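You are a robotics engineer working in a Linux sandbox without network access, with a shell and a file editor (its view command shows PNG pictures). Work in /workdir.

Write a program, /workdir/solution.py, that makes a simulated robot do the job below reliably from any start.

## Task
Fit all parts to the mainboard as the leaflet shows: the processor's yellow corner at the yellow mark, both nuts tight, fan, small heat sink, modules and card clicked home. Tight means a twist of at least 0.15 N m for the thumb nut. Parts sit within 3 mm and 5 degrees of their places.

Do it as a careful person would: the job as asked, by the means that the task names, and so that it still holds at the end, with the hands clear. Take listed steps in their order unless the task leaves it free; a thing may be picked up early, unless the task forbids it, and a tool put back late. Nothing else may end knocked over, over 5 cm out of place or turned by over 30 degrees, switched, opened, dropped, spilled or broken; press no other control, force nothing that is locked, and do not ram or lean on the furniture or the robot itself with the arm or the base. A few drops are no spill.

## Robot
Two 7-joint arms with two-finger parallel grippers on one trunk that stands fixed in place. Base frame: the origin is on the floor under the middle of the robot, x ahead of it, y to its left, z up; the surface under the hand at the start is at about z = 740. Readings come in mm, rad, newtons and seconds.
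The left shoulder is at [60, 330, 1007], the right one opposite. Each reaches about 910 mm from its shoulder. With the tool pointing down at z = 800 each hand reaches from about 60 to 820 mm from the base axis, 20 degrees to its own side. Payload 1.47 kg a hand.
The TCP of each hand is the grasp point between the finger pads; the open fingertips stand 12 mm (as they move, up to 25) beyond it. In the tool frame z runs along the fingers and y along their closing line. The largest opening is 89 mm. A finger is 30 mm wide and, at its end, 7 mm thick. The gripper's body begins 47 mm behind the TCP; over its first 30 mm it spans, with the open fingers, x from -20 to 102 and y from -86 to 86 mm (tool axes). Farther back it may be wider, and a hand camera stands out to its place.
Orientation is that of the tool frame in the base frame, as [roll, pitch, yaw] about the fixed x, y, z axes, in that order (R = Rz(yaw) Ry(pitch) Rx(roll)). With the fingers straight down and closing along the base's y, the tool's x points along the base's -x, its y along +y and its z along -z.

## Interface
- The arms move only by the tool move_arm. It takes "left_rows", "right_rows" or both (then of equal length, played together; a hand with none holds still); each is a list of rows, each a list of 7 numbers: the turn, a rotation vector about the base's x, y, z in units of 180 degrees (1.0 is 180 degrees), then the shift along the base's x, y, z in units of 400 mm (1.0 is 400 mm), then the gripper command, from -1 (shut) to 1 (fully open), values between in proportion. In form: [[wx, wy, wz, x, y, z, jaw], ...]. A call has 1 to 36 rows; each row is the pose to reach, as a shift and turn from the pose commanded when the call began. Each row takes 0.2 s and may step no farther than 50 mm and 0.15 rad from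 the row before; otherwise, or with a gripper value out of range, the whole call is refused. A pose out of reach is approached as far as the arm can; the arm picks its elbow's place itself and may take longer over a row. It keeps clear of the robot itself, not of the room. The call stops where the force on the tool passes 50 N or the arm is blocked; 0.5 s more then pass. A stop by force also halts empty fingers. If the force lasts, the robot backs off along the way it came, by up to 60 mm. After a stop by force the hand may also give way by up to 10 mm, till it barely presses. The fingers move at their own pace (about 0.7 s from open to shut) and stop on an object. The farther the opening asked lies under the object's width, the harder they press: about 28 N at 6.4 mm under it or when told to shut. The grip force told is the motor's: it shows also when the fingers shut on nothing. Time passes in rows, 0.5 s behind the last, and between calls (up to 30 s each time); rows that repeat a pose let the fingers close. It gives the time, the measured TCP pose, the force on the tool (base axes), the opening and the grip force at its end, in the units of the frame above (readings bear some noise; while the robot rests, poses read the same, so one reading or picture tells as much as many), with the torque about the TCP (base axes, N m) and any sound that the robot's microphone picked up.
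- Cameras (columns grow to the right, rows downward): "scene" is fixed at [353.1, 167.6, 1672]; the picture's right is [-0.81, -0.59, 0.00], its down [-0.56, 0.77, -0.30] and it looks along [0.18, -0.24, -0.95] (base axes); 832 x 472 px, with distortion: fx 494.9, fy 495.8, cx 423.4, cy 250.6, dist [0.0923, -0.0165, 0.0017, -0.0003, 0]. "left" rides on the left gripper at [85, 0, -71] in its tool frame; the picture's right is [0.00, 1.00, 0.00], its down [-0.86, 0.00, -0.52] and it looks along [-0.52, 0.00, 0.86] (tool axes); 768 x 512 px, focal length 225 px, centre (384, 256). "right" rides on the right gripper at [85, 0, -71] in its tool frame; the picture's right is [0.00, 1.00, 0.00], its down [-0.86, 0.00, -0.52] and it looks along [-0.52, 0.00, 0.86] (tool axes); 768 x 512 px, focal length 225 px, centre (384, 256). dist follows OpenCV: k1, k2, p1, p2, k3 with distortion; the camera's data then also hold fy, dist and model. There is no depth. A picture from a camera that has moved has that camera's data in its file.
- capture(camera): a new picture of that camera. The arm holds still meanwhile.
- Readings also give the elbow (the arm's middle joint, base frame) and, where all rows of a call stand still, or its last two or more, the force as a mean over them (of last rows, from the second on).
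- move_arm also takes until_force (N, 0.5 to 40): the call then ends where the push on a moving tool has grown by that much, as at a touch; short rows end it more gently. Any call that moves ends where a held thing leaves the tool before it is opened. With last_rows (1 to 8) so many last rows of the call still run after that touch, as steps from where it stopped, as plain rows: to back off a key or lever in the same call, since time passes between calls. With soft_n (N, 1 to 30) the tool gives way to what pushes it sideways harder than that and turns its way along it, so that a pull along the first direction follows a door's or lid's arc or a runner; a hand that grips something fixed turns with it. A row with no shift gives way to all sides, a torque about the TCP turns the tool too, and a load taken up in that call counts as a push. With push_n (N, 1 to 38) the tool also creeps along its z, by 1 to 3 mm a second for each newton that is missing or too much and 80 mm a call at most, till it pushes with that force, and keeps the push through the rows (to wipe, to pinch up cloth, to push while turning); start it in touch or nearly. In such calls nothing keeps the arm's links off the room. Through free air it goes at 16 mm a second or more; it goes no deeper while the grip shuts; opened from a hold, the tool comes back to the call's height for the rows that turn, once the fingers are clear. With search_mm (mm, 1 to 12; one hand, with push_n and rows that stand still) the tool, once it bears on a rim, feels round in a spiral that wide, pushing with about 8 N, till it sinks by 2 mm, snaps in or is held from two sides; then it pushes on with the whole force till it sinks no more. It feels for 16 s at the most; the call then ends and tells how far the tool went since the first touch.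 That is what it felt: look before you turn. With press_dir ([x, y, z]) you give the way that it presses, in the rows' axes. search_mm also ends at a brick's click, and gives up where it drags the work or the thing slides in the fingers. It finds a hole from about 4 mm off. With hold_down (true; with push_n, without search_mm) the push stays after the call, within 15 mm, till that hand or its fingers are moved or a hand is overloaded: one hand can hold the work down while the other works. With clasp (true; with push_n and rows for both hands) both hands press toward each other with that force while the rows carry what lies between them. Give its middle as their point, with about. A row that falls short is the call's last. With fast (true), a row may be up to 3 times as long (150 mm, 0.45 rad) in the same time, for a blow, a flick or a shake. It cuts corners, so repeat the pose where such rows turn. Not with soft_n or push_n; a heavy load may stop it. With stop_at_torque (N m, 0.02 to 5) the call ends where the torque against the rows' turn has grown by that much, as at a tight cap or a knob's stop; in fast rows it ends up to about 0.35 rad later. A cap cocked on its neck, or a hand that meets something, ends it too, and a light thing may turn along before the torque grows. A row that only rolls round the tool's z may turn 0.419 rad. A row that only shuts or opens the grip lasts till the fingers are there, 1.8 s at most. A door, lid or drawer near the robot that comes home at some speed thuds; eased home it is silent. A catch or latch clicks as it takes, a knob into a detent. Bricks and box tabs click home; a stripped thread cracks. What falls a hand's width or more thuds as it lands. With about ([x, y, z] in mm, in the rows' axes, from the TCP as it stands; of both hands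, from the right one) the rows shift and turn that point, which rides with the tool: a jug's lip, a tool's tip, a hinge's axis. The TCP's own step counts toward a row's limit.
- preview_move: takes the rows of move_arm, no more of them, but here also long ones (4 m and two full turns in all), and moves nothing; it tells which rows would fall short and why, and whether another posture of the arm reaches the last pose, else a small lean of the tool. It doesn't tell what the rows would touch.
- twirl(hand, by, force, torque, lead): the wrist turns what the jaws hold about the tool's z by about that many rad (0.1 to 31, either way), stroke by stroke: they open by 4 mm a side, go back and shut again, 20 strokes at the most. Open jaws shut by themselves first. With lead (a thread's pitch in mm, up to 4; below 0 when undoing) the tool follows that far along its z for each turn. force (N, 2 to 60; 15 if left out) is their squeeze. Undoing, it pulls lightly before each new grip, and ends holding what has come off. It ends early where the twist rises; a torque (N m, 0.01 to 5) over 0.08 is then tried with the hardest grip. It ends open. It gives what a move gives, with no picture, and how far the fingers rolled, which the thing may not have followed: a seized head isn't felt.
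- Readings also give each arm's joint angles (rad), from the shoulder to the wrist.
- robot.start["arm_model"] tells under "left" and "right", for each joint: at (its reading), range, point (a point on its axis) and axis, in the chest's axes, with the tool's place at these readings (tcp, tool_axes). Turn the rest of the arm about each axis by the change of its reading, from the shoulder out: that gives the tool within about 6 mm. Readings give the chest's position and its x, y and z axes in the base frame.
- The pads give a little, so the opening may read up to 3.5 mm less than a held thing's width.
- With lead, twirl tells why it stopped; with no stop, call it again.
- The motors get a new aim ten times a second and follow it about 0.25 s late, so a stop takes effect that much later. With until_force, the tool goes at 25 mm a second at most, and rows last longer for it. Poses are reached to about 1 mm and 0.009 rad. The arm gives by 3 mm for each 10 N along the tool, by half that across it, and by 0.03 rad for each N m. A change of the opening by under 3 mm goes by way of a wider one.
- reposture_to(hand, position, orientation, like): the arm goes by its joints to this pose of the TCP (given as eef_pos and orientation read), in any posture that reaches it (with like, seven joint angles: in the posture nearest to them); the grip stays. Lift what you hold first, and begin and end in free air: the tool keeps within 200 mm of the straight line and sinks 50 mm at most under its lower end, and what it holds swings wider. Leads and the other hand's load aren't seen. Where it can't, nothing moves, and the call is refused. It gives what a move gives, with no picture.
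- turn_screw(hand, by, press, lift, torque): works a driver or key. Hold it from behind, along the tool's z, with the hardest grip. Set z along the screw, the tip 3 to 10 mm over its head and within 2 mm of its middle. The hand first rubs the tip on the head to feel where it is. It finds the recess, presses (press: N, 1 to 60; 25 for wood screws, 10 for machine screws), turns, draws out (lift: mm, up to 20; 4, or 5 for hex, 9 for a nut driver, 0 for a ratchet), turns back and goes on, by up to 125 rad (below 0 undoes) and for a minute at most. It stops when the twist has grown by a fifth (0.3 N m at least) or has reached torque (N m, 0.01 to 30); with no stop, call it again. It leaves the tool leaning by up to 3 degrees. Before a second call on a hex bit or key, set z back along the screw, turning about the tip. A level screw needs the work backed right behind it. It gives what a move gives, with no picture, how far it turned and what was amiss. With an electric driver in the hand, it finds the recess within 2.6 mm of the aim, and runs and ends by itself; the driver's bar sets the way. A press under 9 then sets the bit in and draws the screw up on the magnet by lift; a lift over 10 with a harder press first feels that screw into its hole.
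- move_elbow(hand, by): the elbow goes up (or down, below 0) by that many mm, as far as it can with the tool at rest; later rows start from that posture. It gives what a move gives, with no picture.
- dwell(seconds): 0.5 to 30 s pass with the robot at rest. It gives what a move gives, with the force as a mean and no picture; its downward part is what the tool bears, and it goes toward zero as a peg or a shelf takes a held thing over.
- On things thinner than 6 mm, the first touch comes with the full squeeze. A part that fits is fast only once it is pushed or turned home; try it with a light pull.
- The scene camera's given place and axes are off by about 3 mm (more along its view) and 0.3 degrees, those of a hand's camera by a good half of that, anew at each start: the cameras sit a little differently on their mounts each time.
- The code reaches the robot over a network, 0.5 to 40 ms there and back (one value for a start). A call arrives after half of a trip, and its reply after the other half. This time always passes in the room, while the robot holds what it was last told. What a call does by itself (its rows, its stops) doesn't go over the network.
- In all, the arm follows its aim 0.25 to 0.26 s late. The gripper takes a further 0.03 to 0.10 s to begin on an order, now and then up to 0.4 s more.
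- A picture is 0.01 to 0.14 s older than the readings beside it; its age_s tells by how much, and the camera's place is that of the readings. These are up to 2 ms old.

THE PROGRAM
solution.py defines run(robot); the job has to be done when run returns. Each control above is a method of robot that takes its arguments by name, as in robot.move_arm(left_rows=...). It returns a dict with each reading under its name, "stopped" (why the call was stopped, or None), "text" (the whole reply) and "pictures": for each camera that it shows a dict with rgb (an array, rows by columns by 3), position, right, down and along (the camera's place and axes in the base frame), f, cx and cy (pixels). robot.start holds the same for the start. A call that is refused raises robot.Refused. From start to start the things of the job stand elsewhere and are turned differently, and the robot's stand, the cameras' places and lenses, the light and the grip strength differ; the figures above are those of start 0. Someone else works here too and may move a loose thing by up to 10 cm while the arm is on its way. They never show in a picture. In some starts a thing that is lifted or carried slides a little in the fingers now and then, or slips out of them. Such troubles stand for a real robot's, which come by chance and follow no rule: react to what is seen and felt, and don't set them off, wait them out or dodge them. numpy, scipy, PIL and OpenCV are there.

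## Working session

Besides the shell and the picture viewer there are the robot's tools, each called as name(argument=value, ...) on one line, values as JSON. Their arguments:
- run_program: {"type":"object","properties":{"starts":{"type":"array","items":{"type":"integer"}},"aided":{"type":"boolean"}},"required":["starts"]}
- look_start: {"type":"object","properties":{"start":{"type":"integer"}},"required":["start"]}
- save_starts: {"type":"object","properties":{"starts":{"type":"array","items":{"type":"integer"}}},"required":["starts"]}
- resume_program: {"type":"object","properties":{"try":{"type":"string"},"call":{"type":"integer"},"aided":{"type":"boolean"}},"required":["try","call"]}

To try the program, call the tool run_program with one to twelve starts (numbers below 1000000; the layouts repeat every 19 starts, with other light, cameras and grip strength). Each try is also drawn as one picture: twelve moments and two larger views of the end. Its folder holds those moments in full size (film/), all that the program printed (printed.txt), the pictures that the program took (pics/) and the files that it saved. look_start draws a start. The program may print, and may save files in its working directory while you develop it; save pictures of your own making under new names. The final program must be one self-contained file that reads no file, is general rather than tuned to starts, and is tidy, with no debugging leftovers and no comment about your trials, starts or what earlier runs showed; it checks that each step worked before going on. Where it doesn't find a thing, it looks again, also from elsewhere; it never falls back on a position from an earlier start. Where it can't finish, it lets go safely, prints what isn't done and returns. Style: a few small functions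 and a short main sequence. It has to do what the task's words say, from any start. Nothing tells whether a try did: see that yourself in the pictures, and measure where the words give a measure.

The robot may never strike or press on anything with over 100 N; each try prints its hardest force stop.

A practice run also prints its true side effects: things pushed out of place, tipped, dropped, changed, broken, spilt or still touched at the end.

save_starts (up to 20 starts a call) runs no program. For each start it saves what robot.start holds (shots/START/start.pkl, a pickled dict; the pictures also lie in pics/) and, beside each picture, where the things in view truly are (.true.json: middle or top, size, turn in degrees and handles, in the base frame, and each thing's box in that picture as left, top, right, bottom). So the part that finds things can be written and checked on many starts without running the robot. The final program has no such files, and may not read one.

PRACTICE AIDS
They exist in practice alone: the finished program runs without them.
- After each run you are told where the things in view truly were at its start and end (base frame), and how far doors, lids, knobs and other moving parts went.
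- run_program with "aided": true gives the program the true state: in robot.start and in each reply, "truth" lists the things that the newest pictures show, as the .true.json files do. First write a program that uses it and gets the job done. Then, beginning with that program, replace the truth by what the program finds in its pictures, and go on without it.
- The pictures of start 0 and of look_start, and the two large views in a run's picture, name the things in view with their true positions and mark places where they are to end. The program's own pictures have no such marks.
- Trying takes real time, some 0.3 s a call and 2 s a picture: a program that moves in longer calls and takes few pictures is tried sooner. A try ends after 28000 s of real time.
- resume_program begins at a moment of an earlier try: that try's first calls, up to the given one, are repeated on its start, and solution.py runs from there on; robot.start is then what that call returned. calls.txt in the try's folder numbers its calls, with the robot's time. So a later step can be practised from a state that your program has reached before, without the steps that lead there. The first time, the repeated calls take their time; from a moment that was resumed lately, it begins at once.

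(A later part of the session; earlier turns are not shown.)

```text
  #19 42s l run n17  at [540.6   0.4 869.4] e [ 0.6  0.4 -0.6] [ 0.2  0.2 -0.1] f [-1.5  0.7  0. ] w 88.8 q7 -0.02 tw 0 st 517  
  #20 look v009
  #21 46s l run n16  at [560.1   0.2 870.4] e [0.1 0.2 0.4] [ 0.2 -0.1 -0. ] f [-1.  -0.8  0.4] w 88.8 q7 -1.51 tw -90 st 533  
  #22 look v010
  #23 49s l park n12  at [400.7 300.1 958.7] e [ 0.7  0.1 -1.3] [-0.2 -0.2  0.3] f [-0.5  0.8  0.1] w 88.8 q7 -1.55 tw -90 st 333

start 4: the program ran to its end; ended at 50 s after 23 calls; force stops 0; side effects: none; picture: runs/009_start4/film.png
truly, at the start (base frame, mm): mainboard middle [544.0, 19.0, 762.0], turned -80.0 degrees; processor middle [448.0, -136.0, 761.0], turned -91.0 degrees; large heat sink middle [680.0, -174.0, 755.0], turned 3.0 degrees; clock cell middle [500.0, -135.0, 758.0], turned -91.0 degrees; thumb nut middle [439.0, -190.0, 764.0], turned -91.0 degrees; thumb nut middle [485.0, -191.0, 764.0], turned -91.0 degrees; processor fan middle [627.0, 181.0, 747.0], turned -25.0 degrees; small heat sink middle [721.0, 148.0, 749.0], turned -57.0 degrees; flash module middle [546.0, -163.0, 767.0], turned -91.0 degrees; video card middle [476.0, 162.0, 777.0], turned -4.0 degrees; memory module middle [481.0, 235.0, 764.0], turned -4.0 degrees; memory module middle [479.0, 200.0, 764.0], turned -4.0 degrees; parts holder middle [492.0, -161.0, 751.0], turned -91.0 degrees; blue lead middle [468.0, -323.0, 742.0]; blue plug middle [591.0, -284.0, 746.0], turned -90.0 degrees; card holder middle [479.0, 200.0, 749.0], turned -94.0 degrees
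truly, at the end (base frame, mm): mainboard middle [544.0, 19.0, 762.0], turned -80.0 degrees; processor middle [448.0, -136.0, 761.0], turned -91.0 degrees; large heat sink middle [680.0, -174.0, 755.0], turned 3.0 degrees; clock cell middle [500.0, -135.0, 758.0], turned -91.0 degrees; thumb nut middle [439.0, -190.0, 764.0], turned -91.0 degrees; thumb nut middle [485.0, -191.0, 764.0], turned -91.0 degrees; processor fan middle [627.0, 181.0, 747.0], turned -25.0 degrees; small heat sink middle [721.0, 148.0, 749.0], turned -57.0 degrees; flash module middle [546.0, -163.0, 767.0], turned -91.0 degrees; video card middle [476.0, 162.0, 777.0], turned -4.0 degrees; memory module middle [481.0, 235.0, 764.0], turned -4.0 degrees; memory module middle [479.0, 200.0, 764.0], turned -4.0 degrees; blue lead middle [468.0, -323.0, 742.0]; card holder middle [479.0, 200.0, 749.0], turned -94.0 degrees; red lead middle [467.0, -437.0, 742.0]; parts holder middle [492.0, -161.0, 751.0], turned -91.0 degrees
  #1 4s l park n16  at [399.2 298.7 959.7] e [-0.8 -1.3 -0.3] [0.2 0.1 0.2] f [ 0.3  0.4 -0.1] w 89.0 q7 -1.50 tw -90 st 331  
  #2 8s r run n16  at [600.4 -86.1 969.8] e [ 0.4 -1.1 -0.2] [-0.1 -0.1 -0.2] f [ 0.   0.4 -0.2] w 88.7 q7 -1.54 tw -70 st 558  
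  #3 look v001
  #4 14s r run n29  at [ 599.2 -144.5  970.5] e [-0.8  0.5  0.5] [-0.   0.2  0. ] f [-0.2 -0.2  0.2] w 88.7 q7 1.29 tw 105 st 538  
  #5 look v002
  #6 16s r run n8  at [558.1  -2.1 869.7] e [-1.9 -2.1 -0.3] [-0.1 -0.1  0.3] f [ 0.  -0.4  0.2] w 88.7 q7 1.02 tw 90 st 532  
  #7 look v003
  #8 20s r run n17  at [540.7   1.2 870. ] e [0.7 1.2 0. ] [-0.  -0.2  0. ] f [-0.4  0.9 -0.6] w 88.7 q7 -0.48 tw 0 st 520  
  #9 look v004
  #10 24s r run n16  at [560.2  -0.3 869.8] e [ 0.2 -0.3 -0.2] [ 0.1 -0.1 -0.1] f [0.1 0.  0.1] w 88.7 q7 -1.92 tw -90 st 535  
  #11 look v005
  #12 27s r park n12  at [ 398.6 -302.   959.6] e [-1.4 -2.  -0.4] [-0.1  0.2 -0.1] f [-0.4 -0.6  0. ] w 88.7 q7 -1.98 tw -90 st 331  
  #13 30s l run n11  at [600.6  87.  972.3] e [0.6 2.  2.3] [ 0.   0.1 -0.2] f [ 0.5 -0.8  0.3] w 89.0 q7 -1.23 tw -70 st 558  
  #14 look v006
  #15 36s l run n29  at [601.7 146.1 969.3] e [ 1.7  1.1 -0.7] [-0.1 -0.2 -0. ] f [0.1 0.  0.1] w 89.0 q7 1.71 tw 105 st 538  
  #16 look v007
  #17 39s l run n8  at [560.7  -0.  870.2] e [ 0.7 -0.   0.2] [ 0.1 -0.  -0.1] f [-0.1 -0.3 -0.3] w 89.0 q7 1.46 tw 90 st 536  
  #18 look v008
  #19 43s l run n17  at [540.4   0.2 869.3] e [ 0.4  0.2 -0.7] [-0.1  0.1  0.1] f [ 0.1 -0.2  0. ] w 89.0 q7 -0.02 tw -0 st 518  
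  #20 look v009
  #21 47s l run n16  at [559.9  -0.3 869.2] e [-0.1 -0.3 -0.8] [ 0.1 -0.1 -0. ] f [ 0.2  0.1 -0.4] w 89.0 q7 -1.49 tw -90 st 534  
  #22 look v010
  #23 50s l park n12  at [398.9 300.1 958.1] e [-1.1  0.1 -1.9] [-0.1 -0.1 -0. ] f [-0.4  0.6  0.2] w 89.0 q7 -1.56 tw -90 st 331

start 6: the program ran to its end; ended at 49 s after 23 calls; force stops 0; side effects: none; picture: runs/009_start6/film.png
truly, at the start (base frame, mm): mainboard middle [600.0, -29.0, 762.0], turned -86.0 degrees; processor middle [421.0, -209.0, 761.0], turned -80.0 degrees; large heat sink middle [659.0, -221.0, 755.0], turned -137.0 degrees; clock cell middle [471.0, -198.0, 758.0], turned -80.0 degrees; thumb nut middle [422.0, -264.0, 764.0], turned -80.0 degrees; thumb nut middle [467.0, -256.0, 764.0], turned -80.0 degrees; processor fan middle [734.0, 161.0, 747.0], turned 95.0 degrees; small heat sink middle [741.0, 25.0, 749.0], turned 78.0 degrees; flash module middle [521.0, -216.0, 767.0], turned -80.0 degrees; video card middle [484.0, 118.0, 777.0], turned -3.0 degrees; memory module middle [488.0, 190.0, 764.0], turned -3.0 degrees; memory module middle [486.0, 155.0, 764.0], turned -3.0 degrees; blue plug middle [591.0, -334.0, 746.0], turned -90.0 degrees; parts holder middle [468.0, -225.0, 751.0], turned -80.0 degrees; card holder middle [486.0, 156.0, 749.0], turned -93.0 degrees; blue lead middle [468.0, -373.0, 742.0]
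truly, at the end (base frame, mm): mainboard middle [600.0, -29.0, 762.0], turned -86.0 degrees; processor middle [421.0, -209.0, 761.0], turned -80.0 degrees; large heat sink middle [659.0, -221.0, 755.0], turned -137.0 degrees; clock cell middle [471.0, -198.0, 758.0], turned -80.0 degrees; thumb nut middle [422.0, -264.0, 764.0], turned -80.0 degrees; thumb nut middle [467.0, -256.0, 764.0], turned -80.0 degrees; processor fan middle [734.0, 161.0, 747.0], turned 95.0 degrees; small heat sink middle [741.0, 25.0, 749.0], turned 78.0 degrees; flash module middle [521.0, -216.0, 767.0], turned -80.0 degrees; video card middle [484.0, 118.0, 777.0], turned -3.0 degrees; memory module middle [488.0, 190.0, 764.0], turned -3.0 degrees; memory module middle [486.0, 155.0, 764.0], turned -3.0 degrees; parts holder middle [468.0, -225.0, 751.0], turned -80.0 degrees; blue lead middle [468.0, -373.0, 742.0]; large red button middle [508.0, 410.0, 755.0], turned -90.0 degrees; card holder middle [486.0, 156.0, 749.0], turned -93.0 degrees
  #1 4s l park n16  at [400.7 299.5 960.6] e [ 0.7 -0.5  0.6] [ 0.1 -0.  -0.1] f [-0.3  0.1  0.2] w 88.9 q7 -1.48 tw -90 st 333  
  #2 8s r run n16  at [599.9 -85.3 969.7] e [-0.1 -0.3 -0.3] [-0.1  0.1  0.1] f [-0.2  0.   0.1] w 88.8 q7 -0.94 tw -70 st 557  
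  #3 look v001
  #4 14s r run n29  at [ 599.4 -144.6  970.9] e [-0.6  0.4  0.9] [ 0.2 -0.2  0. ] f [-0.2 -0.2 -0.4] w 88.8 q7 1.93 tw 105 st 536  
  #5 look v002
  #6 16s r run n8  at [560.5  -2.2 868.7] e [ 0.5 -2.2 -1.3] [-0.2  0.1  0. ] f [ 0.5  0.1 -0.3] w 88.8 q7 1.76 tw 90 st 534  
  #7 look v003
  #8 20s r run n17  at [540.1   0.4 870.3] e [0.1 0.4 0.3] [ 0.1 -0.1  0.1] f [ 0.1 -1.4  1.3] w 88.8 q7 0.32 tw 0 st 519  
  #9 look v004
  #10 24s r run n16  at [560.2  -0.2 869.8] e [ 0.2 -0.2 -0.2] [-0.2  0.1 -0. ] f [ 0.4  0.2 -0.3] w 88.8 q7 -1.13 tw -90 st 534  
  #11 look v005
  #12 27s r park n12  at [ 400.2 -299.8  960.1] e [0.2 0.2 0.1] [ 0.  -0.  -0.3] f [-0.1 -0.5 -0.1] w 88.8 q7 -1.01 tw -90 st 333  
  #13 30s l run n11  at [599.8  85.6 971.4] e [-0.2  0.6  1.4] [-0.2 -0.1  0. ] f [ 0.3 -0.2 -0.1] w 88.9 q7 -1.24 tw -70 st 559  
  #14 look v006
  #15 36s l run n29  at [601.2 145.6 969.7] e [ 1.2  0.6 -0.3] [ 0.  -0.1  0. ] f [0.  0.3 0.2] w 88.9 q7 1.70 tw 105 st 538  
  #16 look v007
  #17 38s l run n8  at [556.7  -2.5 865.2] e [-3.3 -2.5 -4.8] [ 0.1  0.2 -0.2] f [ 0.5  0.  -0.2] w 88.9 q7 1.44 tw 91 st 533  
  #18 look v008
  #19 42s l run n17  at [542.5   3.1 873.9] e [2.5 3.1 3.9] [0.1 0.  0.2] f [-0.6 -0.3 -0.5] w 88.9 q7 -0.04 tw -1 st 520  
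  #20 look v009
  #21 46s l run n16  at [561.5  -0.8 870.3] e [ 1.5 -0.8  0.3] [-0.2 -0.2 -0. ] f [ 0.3  0.6 -0.4] w 88.9 q7 -1.51 tw -90 st 537  
  #22 look v010
  #23 49s l park n12  at [399.8 296.2 959.1] e [-0.2 -3.8 -0.9] [ 0.   0.1 -0.1] f [-0.5  0.5 -0. ] w 88.9 q7 -1.54 tw -89 st 332

start 8: the program crashed; ended at 4 s after 2 calls; force stops 0; side effects: none; picture: runs/009_start8/film.png
truly, at the start (base frame, mm): mainboard middle [662.0, 79.0, 762.0], turned -92.0 degrees; processor middle [539.0, -97.0, 761.0], turned -71.0 degrees; large heat sink middle [781.0, -75.0, 755.0], turned -163.0 degrees; clock cell middle [588.0, -78.0, 758.0], turned -71.0 degrees; thumb nut middle [549.0, -151.0, 764.0], turned -71.0 degrees; thumb nut middle [592.0, -136.0, 764.0], turned -71.0 degrees; processor fan middle [788.0, 231.0, 747.0], turned -162.0 degrees; small heat sink middle [723.0, 213.0, 749.0], turned 179.0 degrees; flash module middle [640.0, -88.0, 767.0], turned -71.0 degrees; video card middle [597.0, 218.0, 777.0], turned -8.0 degrees; memory module middle [607.0, 290.0, 764.0], turned -8.0 degrees; memory module middle [602.0, 256.0, 764.0], turned -8.0 degrees; parts holder middle [588.0, -106.0, 751.0], turned -71.0 degrees; card holder middle [602.0, 256.0, 749.0], turned -98.0 degrees; blue lead middle [567.0, -273.0, 742.0]; blue plug middle [690.0, -234.0, 746.0], turned -90.0 degrees
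truly, at the end (base frame, mm): mainboard middle [662.0, 79.0, 762.0], turned -92.0 degrees; processor middle [539.0, -97.0, 761.0], turned -71.0 degrees; large heat sink middle [781.0, -75.0, 755.0], turned -163.0 degrees; clock cell middle [588.0, -78.0, 758.0], turned -71.0 degrees; thumb nut middle [549.0, -151.0, 764.0], turned -71.0 degrees; thumb nut middle [592.0, -136.0, 764.0], turned -71.0 degrees; processor fan middle [788.0, 231.0, 747.0], turned -162.0 degrees; small heat sink middle [723.0, 213.0, 749.0], turned 179.0 degrees; flash module middle [640.0, -88.0, 767.0], turned -71.0 degrees; video card middle [597.0, 218.0, 777.0], turned -8.0 degrees; memory module middle [607.0, 290.0, 764.0], turned -8.0 degrees; memory module middle [602.0, 256.0, 764.0], turned -8.0 degrees; card holder middle [602.0, 256.0, 749.0], turned -98.0 degrees; parts holder middle [588.0, -106.0, 751.0], turned -71.0 degrees; blue lead middle [567.0, -273.0, 742.0]; large red button middle [608.0, 510.0, 755.0], turned -90.0 degrees
  #1 4s l park n16  at [398.5 299.6 960.2] e [-1.5 -0.4  0.2] [-0.1 -0.   0.2] f [ 0.1 -0.4 -0.3] w 88.6 q7 -1.49 tw -90 st 332  
Traceback (most recent call last):
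  File "solution.py", line 483, in run
    a.travel(a.upright(x,y*a.side,TABLE_Z+230,tw)); a.look()
    ~~~~~~~~^^^^^^^^^^^^^^^^^^^^^^^^^^^^^^^^^^^^^^
  File "solution.py", line 438, in travel
    self.go(*(raised(frame, max(0, height - frame[2, 3])) for frame in (self.aim, goal)), goal)
    ~~~~~~~^^^^^^^^^^^^^^^^^^^^^^^^^^^^^^^^^^^^^^^^^^^^^^^^^^^^^^^^^^^^^^^^^^^^^^^^^^^^^^^^^^^^
  File "solution.py", line 429, in go
    if not self.follow(frames[1:] + frames[-1:], **options) and not options:
           ~~~~~~~~~~~^^^^^^^^^^^^^^^^^^^^^^^^^^^^^^^^^^^^^
  File "solution.py", line 413, in follow
    self.read(self.robot.move_arm(**{self.name + "_rows": rows}, **options))
              ~~~~~~~~~~~~~~~~~~~^^^^^^^^^^^^^^^^^^^^^^^^^^^^^^^^^^^^^^^^^^
Refused: 1.0022471910112358 is not a number from -1 to 1

start 9: the program ran to its end; ended at 49 s after 23 calls; force stops 0; side effects: none; picture: runs/009_start9/film.png
truly, at the start (base frame, mm): mainboard middle [624.0, 24.0, 762.0], turned -92.0 degrees; processor middle [504.0, -170.0, 761.0], turned -97.0 degrees; large heat sink middle [711.0, -166.0, 755.0], turned 38.0 degrees; clock cell middle [556.0, -174.0, 758.0], turned -97.0 degrees; thumb nut middle [489.0, -223.0, 764.0], turned -97.0 degrees; thumb nut middle [535.0, -228.0, 764.0], turned -97.0 degrees; processor fan middle [744.0, 211.0, 747.0], turned 102.0 degrees; small heat sink middle [791.0, -11.0, 749.0], turned 158.0 degrees; flash module middle [598.0, -205.0, 767.0], turned -97.0 degrees; video card middle [613.0, 175.0, 777.0], turned -1.0 degrees; memory module middle [614.0, 248.0, 764.0], turned -1.0 degrees; memory module middle [614.0, 213.0, 764.0], turned -1.0 degrees; parts holder middle [545.0, -199.0, 751.0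], turned -97.0 degrees; blue lead middle [518.0, -323.0, 742.0]; card holder middle [614.0, 214.0, 749.0], turned -91.0 degrees; blue plug middle [641.0, -284.0, 746.0], turned -90.0 degrees
truly, at the end (base frame, mm): mainboard middle [624.0, 24.0, 762.0], turned -92.0 degrees; processor middle [504.0, -170.0, 761.0], turned -97.0 degrees; large heat sink middle [711.0, -166.0, 755.0], turned 38.0 degrees; clock cell middle [556.0, -174.0, 758.0], turned -97.0 degrees; thumb nut middle [489.0, -223.0, 764.0], turned -97.0 degrees; thumb nut middle [535.0, -228.0, 764.0], turned -97.0 degrees; processor fan middle [744.0, 211.0, 747.0], turned 102.0 degrees; small heat sink middle [791.0, -11.0, 749.0], turned 158.0 degrees; flash module middle [598.0, -205.0, 767.0], turned -97.0 degrees; video card middle [613.0, 175.0, 777.0], turned -1.0 degrees; memory module middle [614.0, 248.0, 764.0], turned -1.0 degrees; memory module middle [614.0, 213.0, 764.0], turned -1.0 degrees; blue lead middle [518.0, -323.0, 742.0]; parts holder middle [545.0, -199.0, 751.0], turned -97.0 degrees; red lead middle [517.0, -437.0, 742.0]; card holder middle [614.0, 214.0, 749.0], turned -91.0 degrees
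  #1 4s l park n16  at [400.8 299.5 959.5] e [ 0.8 -0.5 -0.5] [0.1 0.2 0.1] f [-0.3  0.1  0.2] w 88.9 q7 -1.49 tw -90 st 332  
  #2 8s r run n16  at [600.3 -85.3 969.2] e [ 0.3 -0.3 -0.8] [-0.1  0.1 -0. ] f [0.1 0.3 0.1] w 88.6 q7 -1.54 tw -70 st 557  
  #3 look v001
  #4 14s r run n29  at [ 600.1 -144.8  970.4] e [0.1 0.2 0.4] [ 0.2 -0.  -0.1] f [ 0.2  0.1 -0.3] w 88.6 q7 1.28 tw 105 st 537  
  #5 look v002
  #6 16s r run n8  at [561.1   0.4 870.6] e [1.1 0.4 0.6] [0.1 0.  0.2] f [-0.4  0.  -0.1] w 88.6 q7 1.02 tw 90 st 535  
  #7 look v003
  #8 20s r run n17  at [538.9   0.  870.2] e [-1.1  0.   0.2] [-0.1 -0.   0.1] f [-0.4  1.6  1.1] w 88.6 q7 -0.49 tw 0 st 517  
  #9 look v004
  #10 24s r run n16  at [560.6   0.2 869. ] e [ 0.6  0.2 -1. ] [ 0.  -0.2  0. ] f [ 0.1  0.6 -0.1] w 88.6 q7 -1.93 tw -90 st 535  
  #11 look v005
  #12 27s r park n12  at [ 399.4 -299.6  959.4] e [-0.6  0.4 -0.6] [-0.1  0.2 -0.3] f [-0.7 -0.   0.4] w 88.6 q7 -1.99 tw -90 st 331  
  #13 30s l run n11  at [600.6  87.2 972. ] e [0.6 2.2 2. ] [-0.1 -0.   0.1] f [ 0.5 -0.3 -0. ] w 88.9 q7 -1.24 tw -70 st 559  
  #14 look v006
  #15 36s l run n29  at [599.5 143.8 969.2] e [-0.5 -1.2 -0.8] [-0.1 -0.   0.1] f [-0.   0.2 -0. ] w 88.9 q7 1.71 tw 105 st 537  
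  #16 look v007
  #17 38s l run n8  at [559.4   0.5 869. ] e [-0.6  0.5 -1. ] [ 0.2 -0.2 -0.1] f [1.  0.2 0.6] w 88.9 q7 1.44 tw 90 st 534  
  #18 look v008
  #19 42s l run n17  at [539.9  -0.5 870.1] e [-0.1 -0.5  0.1] [ 0.1  0.1 -0.3] f [-0.1 -0.8  0. ] w 88.9 q7 -0.02 tw 0 st 518  
  #20 look v009
  #21 46s l run n16  at [560.7  -0.3 870.3] e [ 0.7 -0.3  0.3] [-0.1 -0.1  0.2] f [-0.2 -0.6 -0.8] w 88.9 q7 -1.51 tw -90 st 536  
  #22 look v010
  #23 49s l park n12  at [398.8 300.3 958.5] e [-1.2  0.3 -1.5] [-0.2  0.  -0.1] f [-0.4  0.4  0.1] w 88.9 q7 -1.55 tw -90 st 331

start 10: the program crashed; ended at 0 s after 1 calls; force stops 0; side effects: none; picture: runs/009_start10/film.png
truly, at the start (base frame, mm): mainboard middle [597.0, 58.0, 762.0], turned -86.0 degrees; processor middle [504.0, -94.0, 761.0], turned -84.0 degrees; large heat sink middle [756.0, 6.0, 755.0], turned 107.0 degrees; clock cell middle [556.0, -87.0, 758.0], turned -84.0 degrees; thumb nut middle [502.0, -149.0, 764.0], turned -84.0 degrees; thumb nut middle [548.0, -144.0, 764.0], turned -84.0 degrees; processor fan middle [771.0, 231.0, 747.0], turned 26.0 degrees; small heat sink middle [783.0, 167.0, 749.0], turned 2.0 degrees; flash module middle [604.0, -108.0, 767.0], turned -84.0 degrees; video card middle [601.0, 214.0, 777.0], turned -8.0 degrees; memory module middle [611.0, 286.0, 764.0], turned -8.0 degrees; memory module middle [606.0, 251.0, 764.0], turned -8.0 degrees; parts holder middle [551.0, -114.0, 751.0], turned -84.0 degrees; blue lead middle [518.0, -273.0, 742.0]; blue plug middle [641.0, -234.0, 746.0], turned -90.0 degrees; blue plug middle [641.0, -312.0, 746.0], turned -90.0 degrees
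truly, at the end (base frame, mm): mainboard middle [597.0, 58.0, 762.0], turned -86.0 degrees; processor middle [504.0, -94.0, 761.0], turned -84.0 degrees; large heat sink middle [756.0, 6.0, 755.0], turned 107.0 degrees; clock cell middle [556.0, -87.0, 758.0], turned -84.0 degrees; thumb nut middle [502.0, -149.0, 764.0], turned -84.0 degrees; thumb nut middle [548.0, -144.0, 764.0], turned -84.0 degrees; processor fan middle [771.0, 231.0, 747.0], turned 26.0 degrees; small heat sink middle [783.0, 167.0, 749.0], turned 2.0 degrees; flash module middle [604.0, -108.0, 767.0], turned -84.0 degrees; video card middle [601.0, 214.0, 777.0], turned -8.0 degrees; memory module middle [611.0, 286.0, 764.0], turned -8.0 degrees; memory module middle [606.0, 251.0, 764.0], turned -8.0 degrees; parts holder middle [551.0, -114.0, 751.0], turned -84.0 degrees; blue lead middle [518.0, -273.0, 742.0]; blue plug middle [641.0, -234.0, 746.0], turned -90.0 degrees; blue plug middle [641.0, -312.0, 746.0], turned -90.0 degrees
Traceback (most recent call last):
  File "solution.py", line 480, in run
    arms[1].park()
    ~~~~~~~~~~~~^^
  File "solution.py", line 445, in park
    self.travel(self.upright(400, 300 * self.side, TABLE_Z + 220, np.clip(self.twist(self.aim), -90, 90)))
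    ~~~~~~~~~~~^^^^^^^^^^^^^^^^^^^^^^^^^^^^^^^^^^^^^^^^^^^^^^^^^^^^^^^^^^^^^^^^^^^^^^^^^^^^^^^^^^^^^^^^^^^
  File "solution.py", line 438, in travel
    self.go(*(raised(frame, max(0, height - frame[2, 3])) for frame in (self.aim, goal)), goal)
    ~~~~~~~^^^^^^^^^^^^^^^^^^^^^^^^^^^^^^^^^^^^^^^^^^^^^^^^^^^^^^^^^^^^^^^^^^^^^^^^^^^^^^^^^^^^
  File "solution.py", line 429, in go
    if not self.follow(frames[1:] + frames[-1:], **options) and not options:
           ~~~~~~~~~~~^^^^^^^^^^^^^^^^^^^^^^^^^^^^^^^^^^^^^
  File "solution.py", line 413, in follow
    self.read(self.robot.move_arm(**{self.name + "_rows": rows}, **options))
              ~~~~~~~~~~~~~~~~~~~^^^^^^^^^^^^^^^^^^^^^^^^^^^^^^^^^^^^^^^^^^
Refused: 1.0022471910112358 is not a number from -1 to 1

start 11: the program ran to its end; ended at 49 s after 23 calls; force stops 0; side effects: none; picture: runs/009_start11/film.png
truly, at the start (base frame, mm): mainboard middle [597.0, -83.0, 762.0], turned -98.0 degrees; processor middle [423.0, -249.0, 761.0], turned -96.0 degrees; large heat sink middle [739.0, -269.0, 755.0], turned -98.0 degrees; clock cell middle [474.0, -252.0, 758.0], turned -96.0 degrees; thumb nut middle [409.0, -302.0, 764.0], turned -96.0 degrees; thumb nut middle [455.0, -307.0, 764.0], turned -96.0 degrees; processor fan middle [733.0, 116.0, 747.0], turned 38.0 degrees; small heat sink middle [753.0, -22.0, 749.0], turned 71.0 degrees; flash module middle [518.0, -282.0, 767.0], turned -96.0 degrees; video card middle [581.0, 59.0, 777.0], turned -4.0 degrees; memory module middle [586.0, 132.0, 764.0], turned -4.0 degrees; memory module middle [584.0, 97.0, 764.0], turned -4.0 degrees; parts holder middle [464.0, -277.0, 751.0], turned -96.0 degrees; blue plug middle [591.0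, -384.0, 746.0], turned -90.0 degrees; large red button middle [508.0, 360.0, 755.0], turned -90.0 degrees; blue lead middle [468.0, -423.0, 742.0]
truly, at the end (base frame, mm): mainboard middle [597.0, -83.0, 762.0], turned -98.0 degrees; processor middle [423.0, -249.0, 761.0], turned -96.0 degrees; large heat sink middle [739.0, -269.0, 755.0], turned -98.0 degrees; clock cell middle [474.0, -252.0, 758.0], turned -96.0 degrees; thumb nut middle [409.0, -302.0, 764.0], turned -96.0 degrees; thumb nut middle [455.0, -307.0, 764.0], turned -96.0 degrees; processor fan middle [733.0, 116.0, 747.0], turned 38.0 degrees; small heat sink middle [753.0, -22.0, 749.0], turned 71.0 degrees; flash module middle [518.0, -282.0, 767.0], turned -96.0 degrees; video card middle [581.0, 59.0, 777.0], turned -4.0 degrees; memory module middle [586.0, 132.0, 764.0], turned -4.0 degrees; memory module middle [584.0, 97.0, 764.0], turned -4.0 degrees; parts holder middle [464.0, -277.0, 751.0], turned -96.0 degrees; large red button middle [508.0, 360.0, 755.0], turned -90.0 degrees; blue lead middle [468.0, -423.0, 742.0]; large blue button middle [508.0, 420.0, 755.0], turned -90.0 degrees
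  #1 4s l park n16  at [399.8 299.9 959.9] e [-0.2 -0.1 -0.1] [0.3 0.  0.1] f [-0.2  0.3  0.2] w 88.6 q7 -1.14 tw -90 st 331  
  #2 8s r run n16  at [600.2 -84.7 969.5] e [ 0.2  0.3 -0.5] [ 0.2 -0.  -0.1] f [0.1 0.5 0.1] w 88.9 q7 -1.57 tw -70 st 559  
  #3 look v001
  #4 14s r run n29  at [ 599.6 -145.   970.1] e [-0.4 -0.   0.1] [ 0.  -0.1  0.2] f [-0.3  0.3 -0.2] w 88.9 q7 1.26 tw 105 st 537  
  #5 look v002
  #6 16s r run n8  at [560.7   0.1 870.4] e [0.7 0.1 0.4] [-0.   0.  -0.2] f [ 0.3 -0.7  0.2] w 88.9 q7 0.99 tw 90 st 535  
  #7 look v003
  #8 20s r run n17  at [540.   -1.2 870.3] e [ 0.  -1.2  0.3] [ 0.1  0.1 -0.2] f [-1.5  0.1 -0.5] w 88.9 q7 -0.54 tw -0 st 517  
  #9 look v004
  #10 24s r run n16  at [559.3   0.7 870.6] e [-0.7  0.7  0.6] [-0.3  0.2  0.2] f [ 0.2 -0.2  0. ] w 88.9 q7 -1.97 tw -90 st 533  
  #11 look v005
  #12 27s r park n12  at [ 399.9 -300.6  960.2] e [-0.1 -0.6  0.2] [ 0.1 -0.3  0.1] f [-0.4 -0.5  0.1] w 88.9 q7 -2.04 tw -90 st 333  
  #13 30s l run n11  at [600.2  85.5 969.9] e [ 0.2  0.5 -0.1] [ 0.1 -0.1  0.2] f [ 0.2 -0.7  0.1] w 88.6 q7 -1.50 tw -70 st 558  
  #14 look v006
  #15 36s l run n29  at [599.7 144.5 969.7] e [-0.3 -0.5 -0.3] [-0.4  0.1 -0. ] f [ 0.1 -0.3  0.4] w 88.6 q7 1.32 tw 105 st 536  
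  #16 look v007
  #17 38s l run n8  at [560.2  -0.7 869.3] e [ 0.2 -0.7 -0.7] [ 0.1  0.1 -0.2] f [0.6 0.4 0. ] w 88.6 q7 1.05 tw 90 st 535  
  #18 look v008
  #19 42s l run n17  at [540.5   0.  870.4] e [ 0.5 -0.   0.4] [-0.1 -0.   0.1] f [0.5 0.4 0.7] w 88.6 q7 -0.44 tw -0 st 519  
  #20 look v009
  #21 46s l run n16  at [560.2   0.5 869.9] e [ 0.2  0.5 -0.1] [ 0.  -0.1 -0. ] f [ 0.  -0.6  0.5] w 88.6 q7 -1.88 tw -90 st 534  
  #22 look v010
  #23 49s l park n12  at [398.6 300.5 959.7] e [-1.4  0.5 -0.3] [-0.1  0.2 -0.2] f [-0.6  0.9  0. ] w 88.6 q7 -1.10 tw -90 st 331

start 13: the program ran to its end; ended at 49 s after 23 calls; force stops 0; side effects: none; picture: runs/009_start13/film.png
truly, at the start (base frame, mm): mainboard middle [550.0, -37.0, 762.0], turned -94.0 degrees; processor middle [499.0, -203.0, 761.0], turned -82.0 degrees; large heat sink middle [712.0, -212.0, 755.0], turned 175.0 degrees; clock cell middle [550.0, -194.0, 758.0], turned -82.0 degrees; thumb nut middle [498.0, -257.0, 764.0], turned -82.0 degrees; thumb nut middle [544.0, -251.0, 764.0], turned -82.0 degrees; processor fan middle [730.0, 156.0, 747.0], turned 87.0 degrees; small heat sink middle [605.0, 147.0, 749.0], turned -134.0 degrees; flash module middle [599.0, -213.0, 767.0], turned -82.0 degrees; video card middle [465.0, 106.0, 777.0], turned 5.0 degrees; memory module middle [460.0, 179.0, 764.0], turned 5.0 degrees; memory module middle [462.0, 144.0, 764.0], turned 5.0 degrees; parts holder middle [546.0, -221.0, 751.0], turned -82.0 degrees; blue plug middle [591.0, -334.0, 746.0], turned -90.0 degrees; blue lead middle [468.0, -373.0, 742.0]; card holder middle [462.0, 144.0, 749.0], turned -85.0 degrees
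truly, at the end (base frame, mm): mainboard middle [550.0, -37.0, 762.0], turned -94.0 degrees; processor middle [499.0, -203.0, 761.0], turned -82.0 degrees; large heat sink middle [712.0, -212.0, 755.0], turned 175.0 degrees; clock cell middle [550.0, -194.0, 758.0], turned -82.0 degrees; thumb nut middle [498.0, -257.0, 764.0], turned -82.0 degrees; thumb nut middle [544.0, -251.0, 764.0], turned -82.0 degrees; processor fan middle [730.0, 156.0, 747.0], turned 87.0 degrees; small heat sink middle [605.0, 147.0, 749.0], turned -134.0 degrees; flash module middle [599.0, -213.0, 767.0], turned -82.0 degrees; video card middle [465.0, 106.0, 777.0], turned 5.0 degrees; memory module middle [460.0, 179.0, 764.0], turned 5.0 degrees; memory module middle [462.0, 144.0, 764.0], turned 5.0 degrees; blue lead middle [468.0, -373.0, 742.0]; parts holder middle [546.0, -221.0, 751.0], turned -82.0 degrees; card holder middle [462.0, 144.0, 749.0], turned -85.0 degrees; blue plug middle [591.0, -334.0, 746.0], turned -90.0 degrees
  #1 4s l park n16  at [400.1 299.8 959.8] e [ 0.1 -0.2 -0.2] [-0.   0.2 -0.2] f [-0.  -0.1  0. ] w 88.8 q7 -1.48 tw -90 st 332  
  #2 8s r run n16  at [599.4 -85.1 969.6] e [-0.6 -0.1 -0.4] [ 0.1  0.1 -0.1] f [-0.1 -0.1  0.2] w 89.0 q7 -1.22 tw -70 st 558  
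  #3 look v001
  #4 14s r run n29  at [ 600.  -144.8  970.1] e [0.  0.2 0.1] [-0.   0.1  0. ] f [ 0.1  0.2 -0.2] w 89.0 q7 1.73 tw 105 st 538  
  #5 look v002
  #6 16s r run n8  at [560.3  -0.3 869.6] e [ 0.3 -0.3 -0.4] [-0.3  0.1  0. ] f [ 0.6 -0.5  0. ] w 89.0 q7 1.48 tw 90 st 536  
  #7 look v003
  #8 20s r run n17  at [539.2   0.3 870.8] e [-0.8  0.3  0.8] [-0.1 -0.   0.1] f [0.3 0.8 0. ] w 89.0 q7 0.01 tw 0 st 518  
  #9 look v004
  #10 24s r run n16  at [560.1  -0.  870.2] e [0.1 0.  0.2] [ 0.1 -0.2 -0. ] f [-0.2  0.3  0.4] w 89.0 q7 -1.47 tw -90 st 535  
  #11 look v005
  #12 27s r park n12  at [ 399.8 -302.5  959.9] e [-0.2 -2.5 -0.1] [ 0.   0.1 -0.1] f [-0.3 -0.2  0.4] w 89.0 q7 -1.59 tw -90 st 332  
  #13 30s l run n11  at [598.9  84.3 970.1] e [-1.1 -0.7  0.1] [-0.2  0.1  0.1] f [ 0.4 -0.6  0.3] w 88.8 q7 -1.24 tw -70 st 558  
  #14 look v006
  #15 36s l run n29  at [600.9 145.4 969.8] e [ 0.9  0.4 -0.2] [-0.  -0.2 -0.1] f [-0.1  0.2  0.1] w 88.8 q7 1.70 tw 105 st 538  
  #16 look v007
  #17 38s l run n8  at [558.8  -0.1 868.8] e [-1.2 -0.1 -1.2] [ 0.2  0.1 -0. ] f [-0.4 -0.5  0.1] w 88.8 q7 1.44 tw 90 st 534  
  #18 look v008
  #19 42s l run n17  at [540.4   0.7 870.7] e [0.4 0.7 0.7] [-0.  -0.1 -0. ] f [-0.7 -0.3 -0.3] w 88.8 q7 -0.03 tw -0 st 519  
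  #20 look v009
  #21 46s l run n16  at [560.   -0.4 869.6] e [ 0.  -0.4 -0.4] [-0.  -0.1  0.2] f [-0.4 -0.5  0.2] w 88.8 q7 -1.51 tw -90 st 535  
  #22 look v010
  #23 49s l park n12  at [399.4 299.8 962.2] e [-0.6 -0.2  2.2] [ 0.  -0.2 -0.2] f [-0.2  0.4  0.2] w 88.8 q7 -1.54 tw -90 st 333

start 15: the program ran to its end; ended at 49 s after 23 calls; force stops 0; side effects: none; picture: runs/009_start15/film.png
truly, at the start (base frame, mm): mainboard middle [553.0, -38.0, 762.0], turned -86.0 degrees; processor middle [426.0, -197.0, 761.0], turned -108.0 degrees; large heat sink middle [658.0, -251.0, 755.0], turned -34.0 degrees; clock cell middle [476.0, -211.0, 758.0], turned -108.0 degrees; thumb nut middle [402.0, -246.0, 764.0], turned -108.0 degrees; thumb nut middle [446.0, -260.0, 764.0], turned -108.0 degrees; processor fan middle [705.0, 161.0, 747.0], turned 82.0 degrees; small heat sink middle [689.0, 45.0, 749.0], turned 43.0 degrees; flash module middle [512.0, -250.0, 767.0], turned -108.0 degrees; video card middle [465.0, 90.0, 777.0], turned 3.0 degrees; memory module middle [460.0, 163.0, 764.0], turned 3.0 degrees; memory module middle [463.0, 128.0, 764.0], turned 3.0 degrees; parts holder middle [460.0, -234.0, 751.0], turned -108.0 degrees; blue plug middle [591.0, -334.0, 746.0], turned -90.0 degrees; card holder middle [462.0, 128.0, 749.0], turned -87.0 degrees; blue lead middle [468.0, -373.0, 742.0]
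truly, at the end (base frame, mm): mainboard middle [553.0, -38.0, 762.0], turned -86.0 degrees; processor middle [426.0, -197.0, 761.0], turned -108.0 degrees; large heat sink middle [658.0, -251.0, 755.0], turned -34.0 degrees; clock cell middle [476.0, -211.0, 758.0], turned -108.0 degrees; thumb nut middle [402.0, -246.0, 764.0], turned -108.0 degrees; thumb nut middle [446.0, -260.0, 764.0], turned -108.0 degrees; processor fan middle [705.0, 161.0, 747.0], turned 82.0 degrees; small heat sink middle [689.0, 45.0, 749.0], turned 43.0 degrees; flash module middle [512.0, -250.0, 767.0], turned -108.0 degrees; video card middle [465.0, 90.0, 777.0], turned 3.0 degrees; memory module middle [460.0, 163.0, 764.0], turned 3.0 degrees; memory module middle [463.0, 128.0, 764.0], turned 3.0 degrees; parts holder middle [460.0, -234.0, 751.0], turned -108.0 degrees; blue lead middle [468.0, -373.0, 742.0]; card holder middle [462.0, 128.0, 749.0], turned -87.0 degrees; blue plug middle [591.0, -334.0, 746.0], turned -90.0 degrees
  #1 4s l park n16  at [400.7 299.  961.2] e [ 0.7 -1.   1.2] [-0.  0. -0.] f [ 0.2  0.2 -0.1] w 88.8 q7 -1.28 tw -90 st 334  
  #2 8s r run n16  at [599.6 -84.7 970. ] e [-0.4  0.3  0. ] [ 0.2 -0.  -0.2] f [ 0.1 -0.2 -0. ] w 88.8 q7 -0.95 tw -70 st 559  
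  #3 look v001
  #4 14s r run n29  at [ 599.9 -145.3  970.2] e [-0.1 -0.3  0.2] [-0.1 -0.2  0.2] f [ 0.  -0.1 -0.1] w 88.8 q7 1.93 tw 105 st 538  
  #5 look v002
  #6 16s r run n8  at [560.2  -1.5 869.5] e [ 0.2 -1.5 -0.5] [-0.3 -0.1  0.2] f [-0.5  0.5  0.4] w 88.8 q7 1.75 tw 90 st 535  
  #7 look v003
  #8 20s r run n17  at [540.2  -0.5 870.8] e [ 0.2 -0.5  0.8] [ 0.1 -0.1 -0.1] f [-0.3 -0.6 -0.7] w 88.8 q7 0.31 tw -0 st 519  
  #9 look v004
  #10 24s r run n16  at [559.    0.4 869.9] e [-1.   0.4 -0.1] [-0.2  0.1  0. ] f [-0.1  0.2 -0.7] w 88.8 q7 -1.14 tw -90 st 533  
  #11 look v005
  #12 27s r park n12  at [ 399.8 -299.7  958.5] e [-0.2  0.3 -1.5] [-0.1 -0.1 -0.2] f [-0.6 -0.4  0.1] w 88.8 q7 -1.01 tw -90 st 331  
  #13 30s l run n11  at [601.3  84.7 968.4] e [ 1.3 -0.3 -1.6] [0.  0.  0.1] f [ 0.3 -0.7  0.2] w 88.8 q7 -1.40 tw -70 st 558  
  #14 look v006
  #15 36s l run n29  at [598.9 146.3 970. ] e [-1.1  1.3  0. ] [-0.  -0.1 -0.1] f [-0.3  0.4 -0. ] w 88.8 q7 1.45 tw 105 st 536  
  #16 look v007
  #17 38s l run n8  at [559.8   0.9 871. ] e [-0.2  0.9  1. ] [-0.  -0.   0.1] f [ 0.  -0.2  0.6] w 88.8 q7 1.17 tw 90 st 534  
  #18 look v008
  #19 42s l run n17  at [539.8  -0.4 871.1] e [-0.2 -0.4  1.1] [ 0.2  0.1 -0. ] f [-0.6  0.2 -1.1] w 88.8 q7 -0.27 tw 0 st 518  
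  #20 look v009
  #21 46s l run n16  at [558.8  -0.5 869. ] e [-1.2 -0.5 -1. ] [-0.1 -0.2 -0.2] f [-0.2  0.5  0.1] w 88.8 q7 -1.72 tw -90 st 534  
  #22 look v010
  #23 49s l park n12  at [400.4 300.8 958.9] e [ 0.4  0.8 -1.1] [0.  0.1 0.1] f [-0.4  0.1  0.2] w 88.8 q7 -1.29 tw -90 st 332

start 17: the program ran to its end; ended at 50 s after 23 calls; force stops 0; side effects: none; picture: runs/009_start17/film.png
truly, at the start (base frame, mm): mainboard middle [690.0, -32.0, 762.0], turned -91.0 degrees; processor middle [504.0, -207.0, 761.0], turned -90.0 degrees; large heat sink middle [810.0, -224.0, 755.0], turned 10.0 degrees; clock cell middle [556.0, -205.0, 758.0], turned -90.0 degrees; thumb nut middle [496.0, -261.0, 764.0], turned -90.0 degrees; thumb nut middle [542.0, -261.0, 764.0], turned -90.0 degrees; processor fan middle [744.0, 121.0, 747.0], turned -160.0 degrees; small heat sink middle [831.0, 13.0, 749.0], turned -109.0 degrees; flash module middle [602.0, -231.0, 767.0], turned -90.0 degrees; video card middle [556.0, 100.0, 777.0], turned -6.0 degrees; memory module middle [563.0, 172.0, 764.0], turned -6.0 degrees; memory module middle [559.0, 138.0, 764.0], turned -6.0 degrees; card holder middle [559.0, 138.0, 749.0], turned -96.0 degrees; parts holder middle [548.0, -231.0, 751.0], turned -90.0 degrees; large red button middle [608.0, 410.0, 755.0], turned -90.0 degrees; large green button middle [668.0, 410.0, 755.0], turned -90.0 degrees
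truly, at the end (base frame, mm): mainboard middle [690.0, -32.0, 762.0], turned -91.0 degrees; processor middle [504.0, -207.0, 761.0], turned -90.0 degrees; large heat sink middle [810.0, -224.0, 755.0], turned 10.0 degrees; clock cell middle [556.0, -205.0, 758.0], turned -90.0 degrees; thumb nut middle [496.0, -261.0, 764.0], turned -90.0 degrees; thumb nut middle [542.0, -261.0, 764.0], turned -90.0 degrees; processor fan middle [744.0, 121.0, 747.0], turned -160.0 degrees; small heat sink middle [831.0, 13.0, 749.0], turned -109.0 degrees; flash module middle [602.0, -231.0, 767.0], turned -90.0 degrees; video card middle [556.0, 100.0, 777.0], turned -6.0 degrees; memory module middle [563.0, 172.0, 764.0], turned -6.0 degrees; memory module middle [559.0, 138.0, 764.0], turned -6.0 degrees; parts holder middle [548.0, -231.0, 751.0], turned -90.0 degrees; blue lead middle [568.0, -373.0, 742.0]; large red button middle [608.0, 410.0, 755.0], turned -90.0 degrees; card holder middle [559.0, 138.0, 749.0], turned -96.0 degrees
  #1 4s l park n16  at [399.8 299.3 960.4] e [-0.2 -0.7  0.4] [0.1 0.  0.2] f [-0.3  0.3  0. ] w 88.9 q7 -1.59 tw -90 st 332  
  #2 8s r run n16  at [600.4 -85.4 968.6] e [ 0.4 -0.4 -1.4] [ 0.1 -0.  -0.1] f [0.3 0.4 0.2] w 88.9 q7 -1.54 tw -70 st 558  
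  #3 look v001
  #4 14s r run n29  at [ 600.4 -145.6  971.1] e [ 0.4 -0.6  1.1] [0.  0.1 0.2] f [-0.1 -0.  -0.2] w 88.9 q7 1.29 tw 105 st 538  
  #5 look v002
  #6 16s r run n8  at [560.5   1.2 869.7] e [ 0.5  1.2 -0.3] [-0.1 -0.2  0. ] f [-0.1  0.1  0.4] w 88.9 q7 1.02 tw 90 st 536  
  #7 look v003
  #8 20s r run n17  at [539.6  -0.6 870. ] e [-0.4 -0.6  0. ] [0.2 0.  0.1] f [-0.6  0.3 -0.3] w 88.9 q7 -0.49 tw 0 st 518  
  #9 look v004
  #10 24s r run n16  at [559.7  -0.2 870.4] e [-0.3 -0.2  0.4] [0.2 0.  0.2] f [-0.3 -0.6  0.7] w 88.9 q7 -1.93 tw -90 st 535  
  #11 look v005
  #12 27s r park n12  at [ 397.8 -299.8  958.5] e [-2.2  0.2 -1.5] [-0.4  0.1 -0.2] f [-0.2 -0.7 -0.1] w 88.9 q7 -1.98 tw -90 st 328  
  #13 30s l run n11  at [600.4  84.9 970.1] e [ 0.4 -0.1  0.1] [-0.1 -0.1 -0.2] f [ 0.5 -0.5  0.1] w 88.9 q7 -1.16 tw -70 st 559  
  #14 look v006
  #15 36s l run n29  at [599.6 145.  969.6] e [-0.4  0.  -0.4] [ 0.  -0.1 -0.2] f [-0.3 -0.1  0. ] w 88.9 q7 1.78 tw 105 st 537  
  #16 look v007
  #17 39s l run n8  at [561.4   0.2 869.1] e [ 1.4  0.2 -0.9] [ 0.   0.1 -0.1] f [ 0.5 -1.4  0.3] w 88.9 q7 1.55 tw 90 st 536  
  #18 look v008
  #19 43s l run n17  at [539.6   0.7 870.1] e [-0.4  0.7  0.1] [-0.   0.1  0.2] f [-1.  -0.3  0. ] w 88.9 q7 0.07 tw -0 st 517  
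  #20 look v009
  #21 47s l run n16  at [558.9  -0.  870.5] e [-1.1  0.   0.5] [-0.1 -0.2  0.2] f [-0.3  0.   0. ] w 88.9 q7 -1.39 tw -90 st 534  
  #22 look v010
  #23 50s l park n12  at [400.7 301.5 957.7] e [ 0.7  1.5 -2.3] [-0.2  0.1  0.1] f [-0.3  0.4  0.1] w 88.9 q7 -1.67 tw -90 st 332
```

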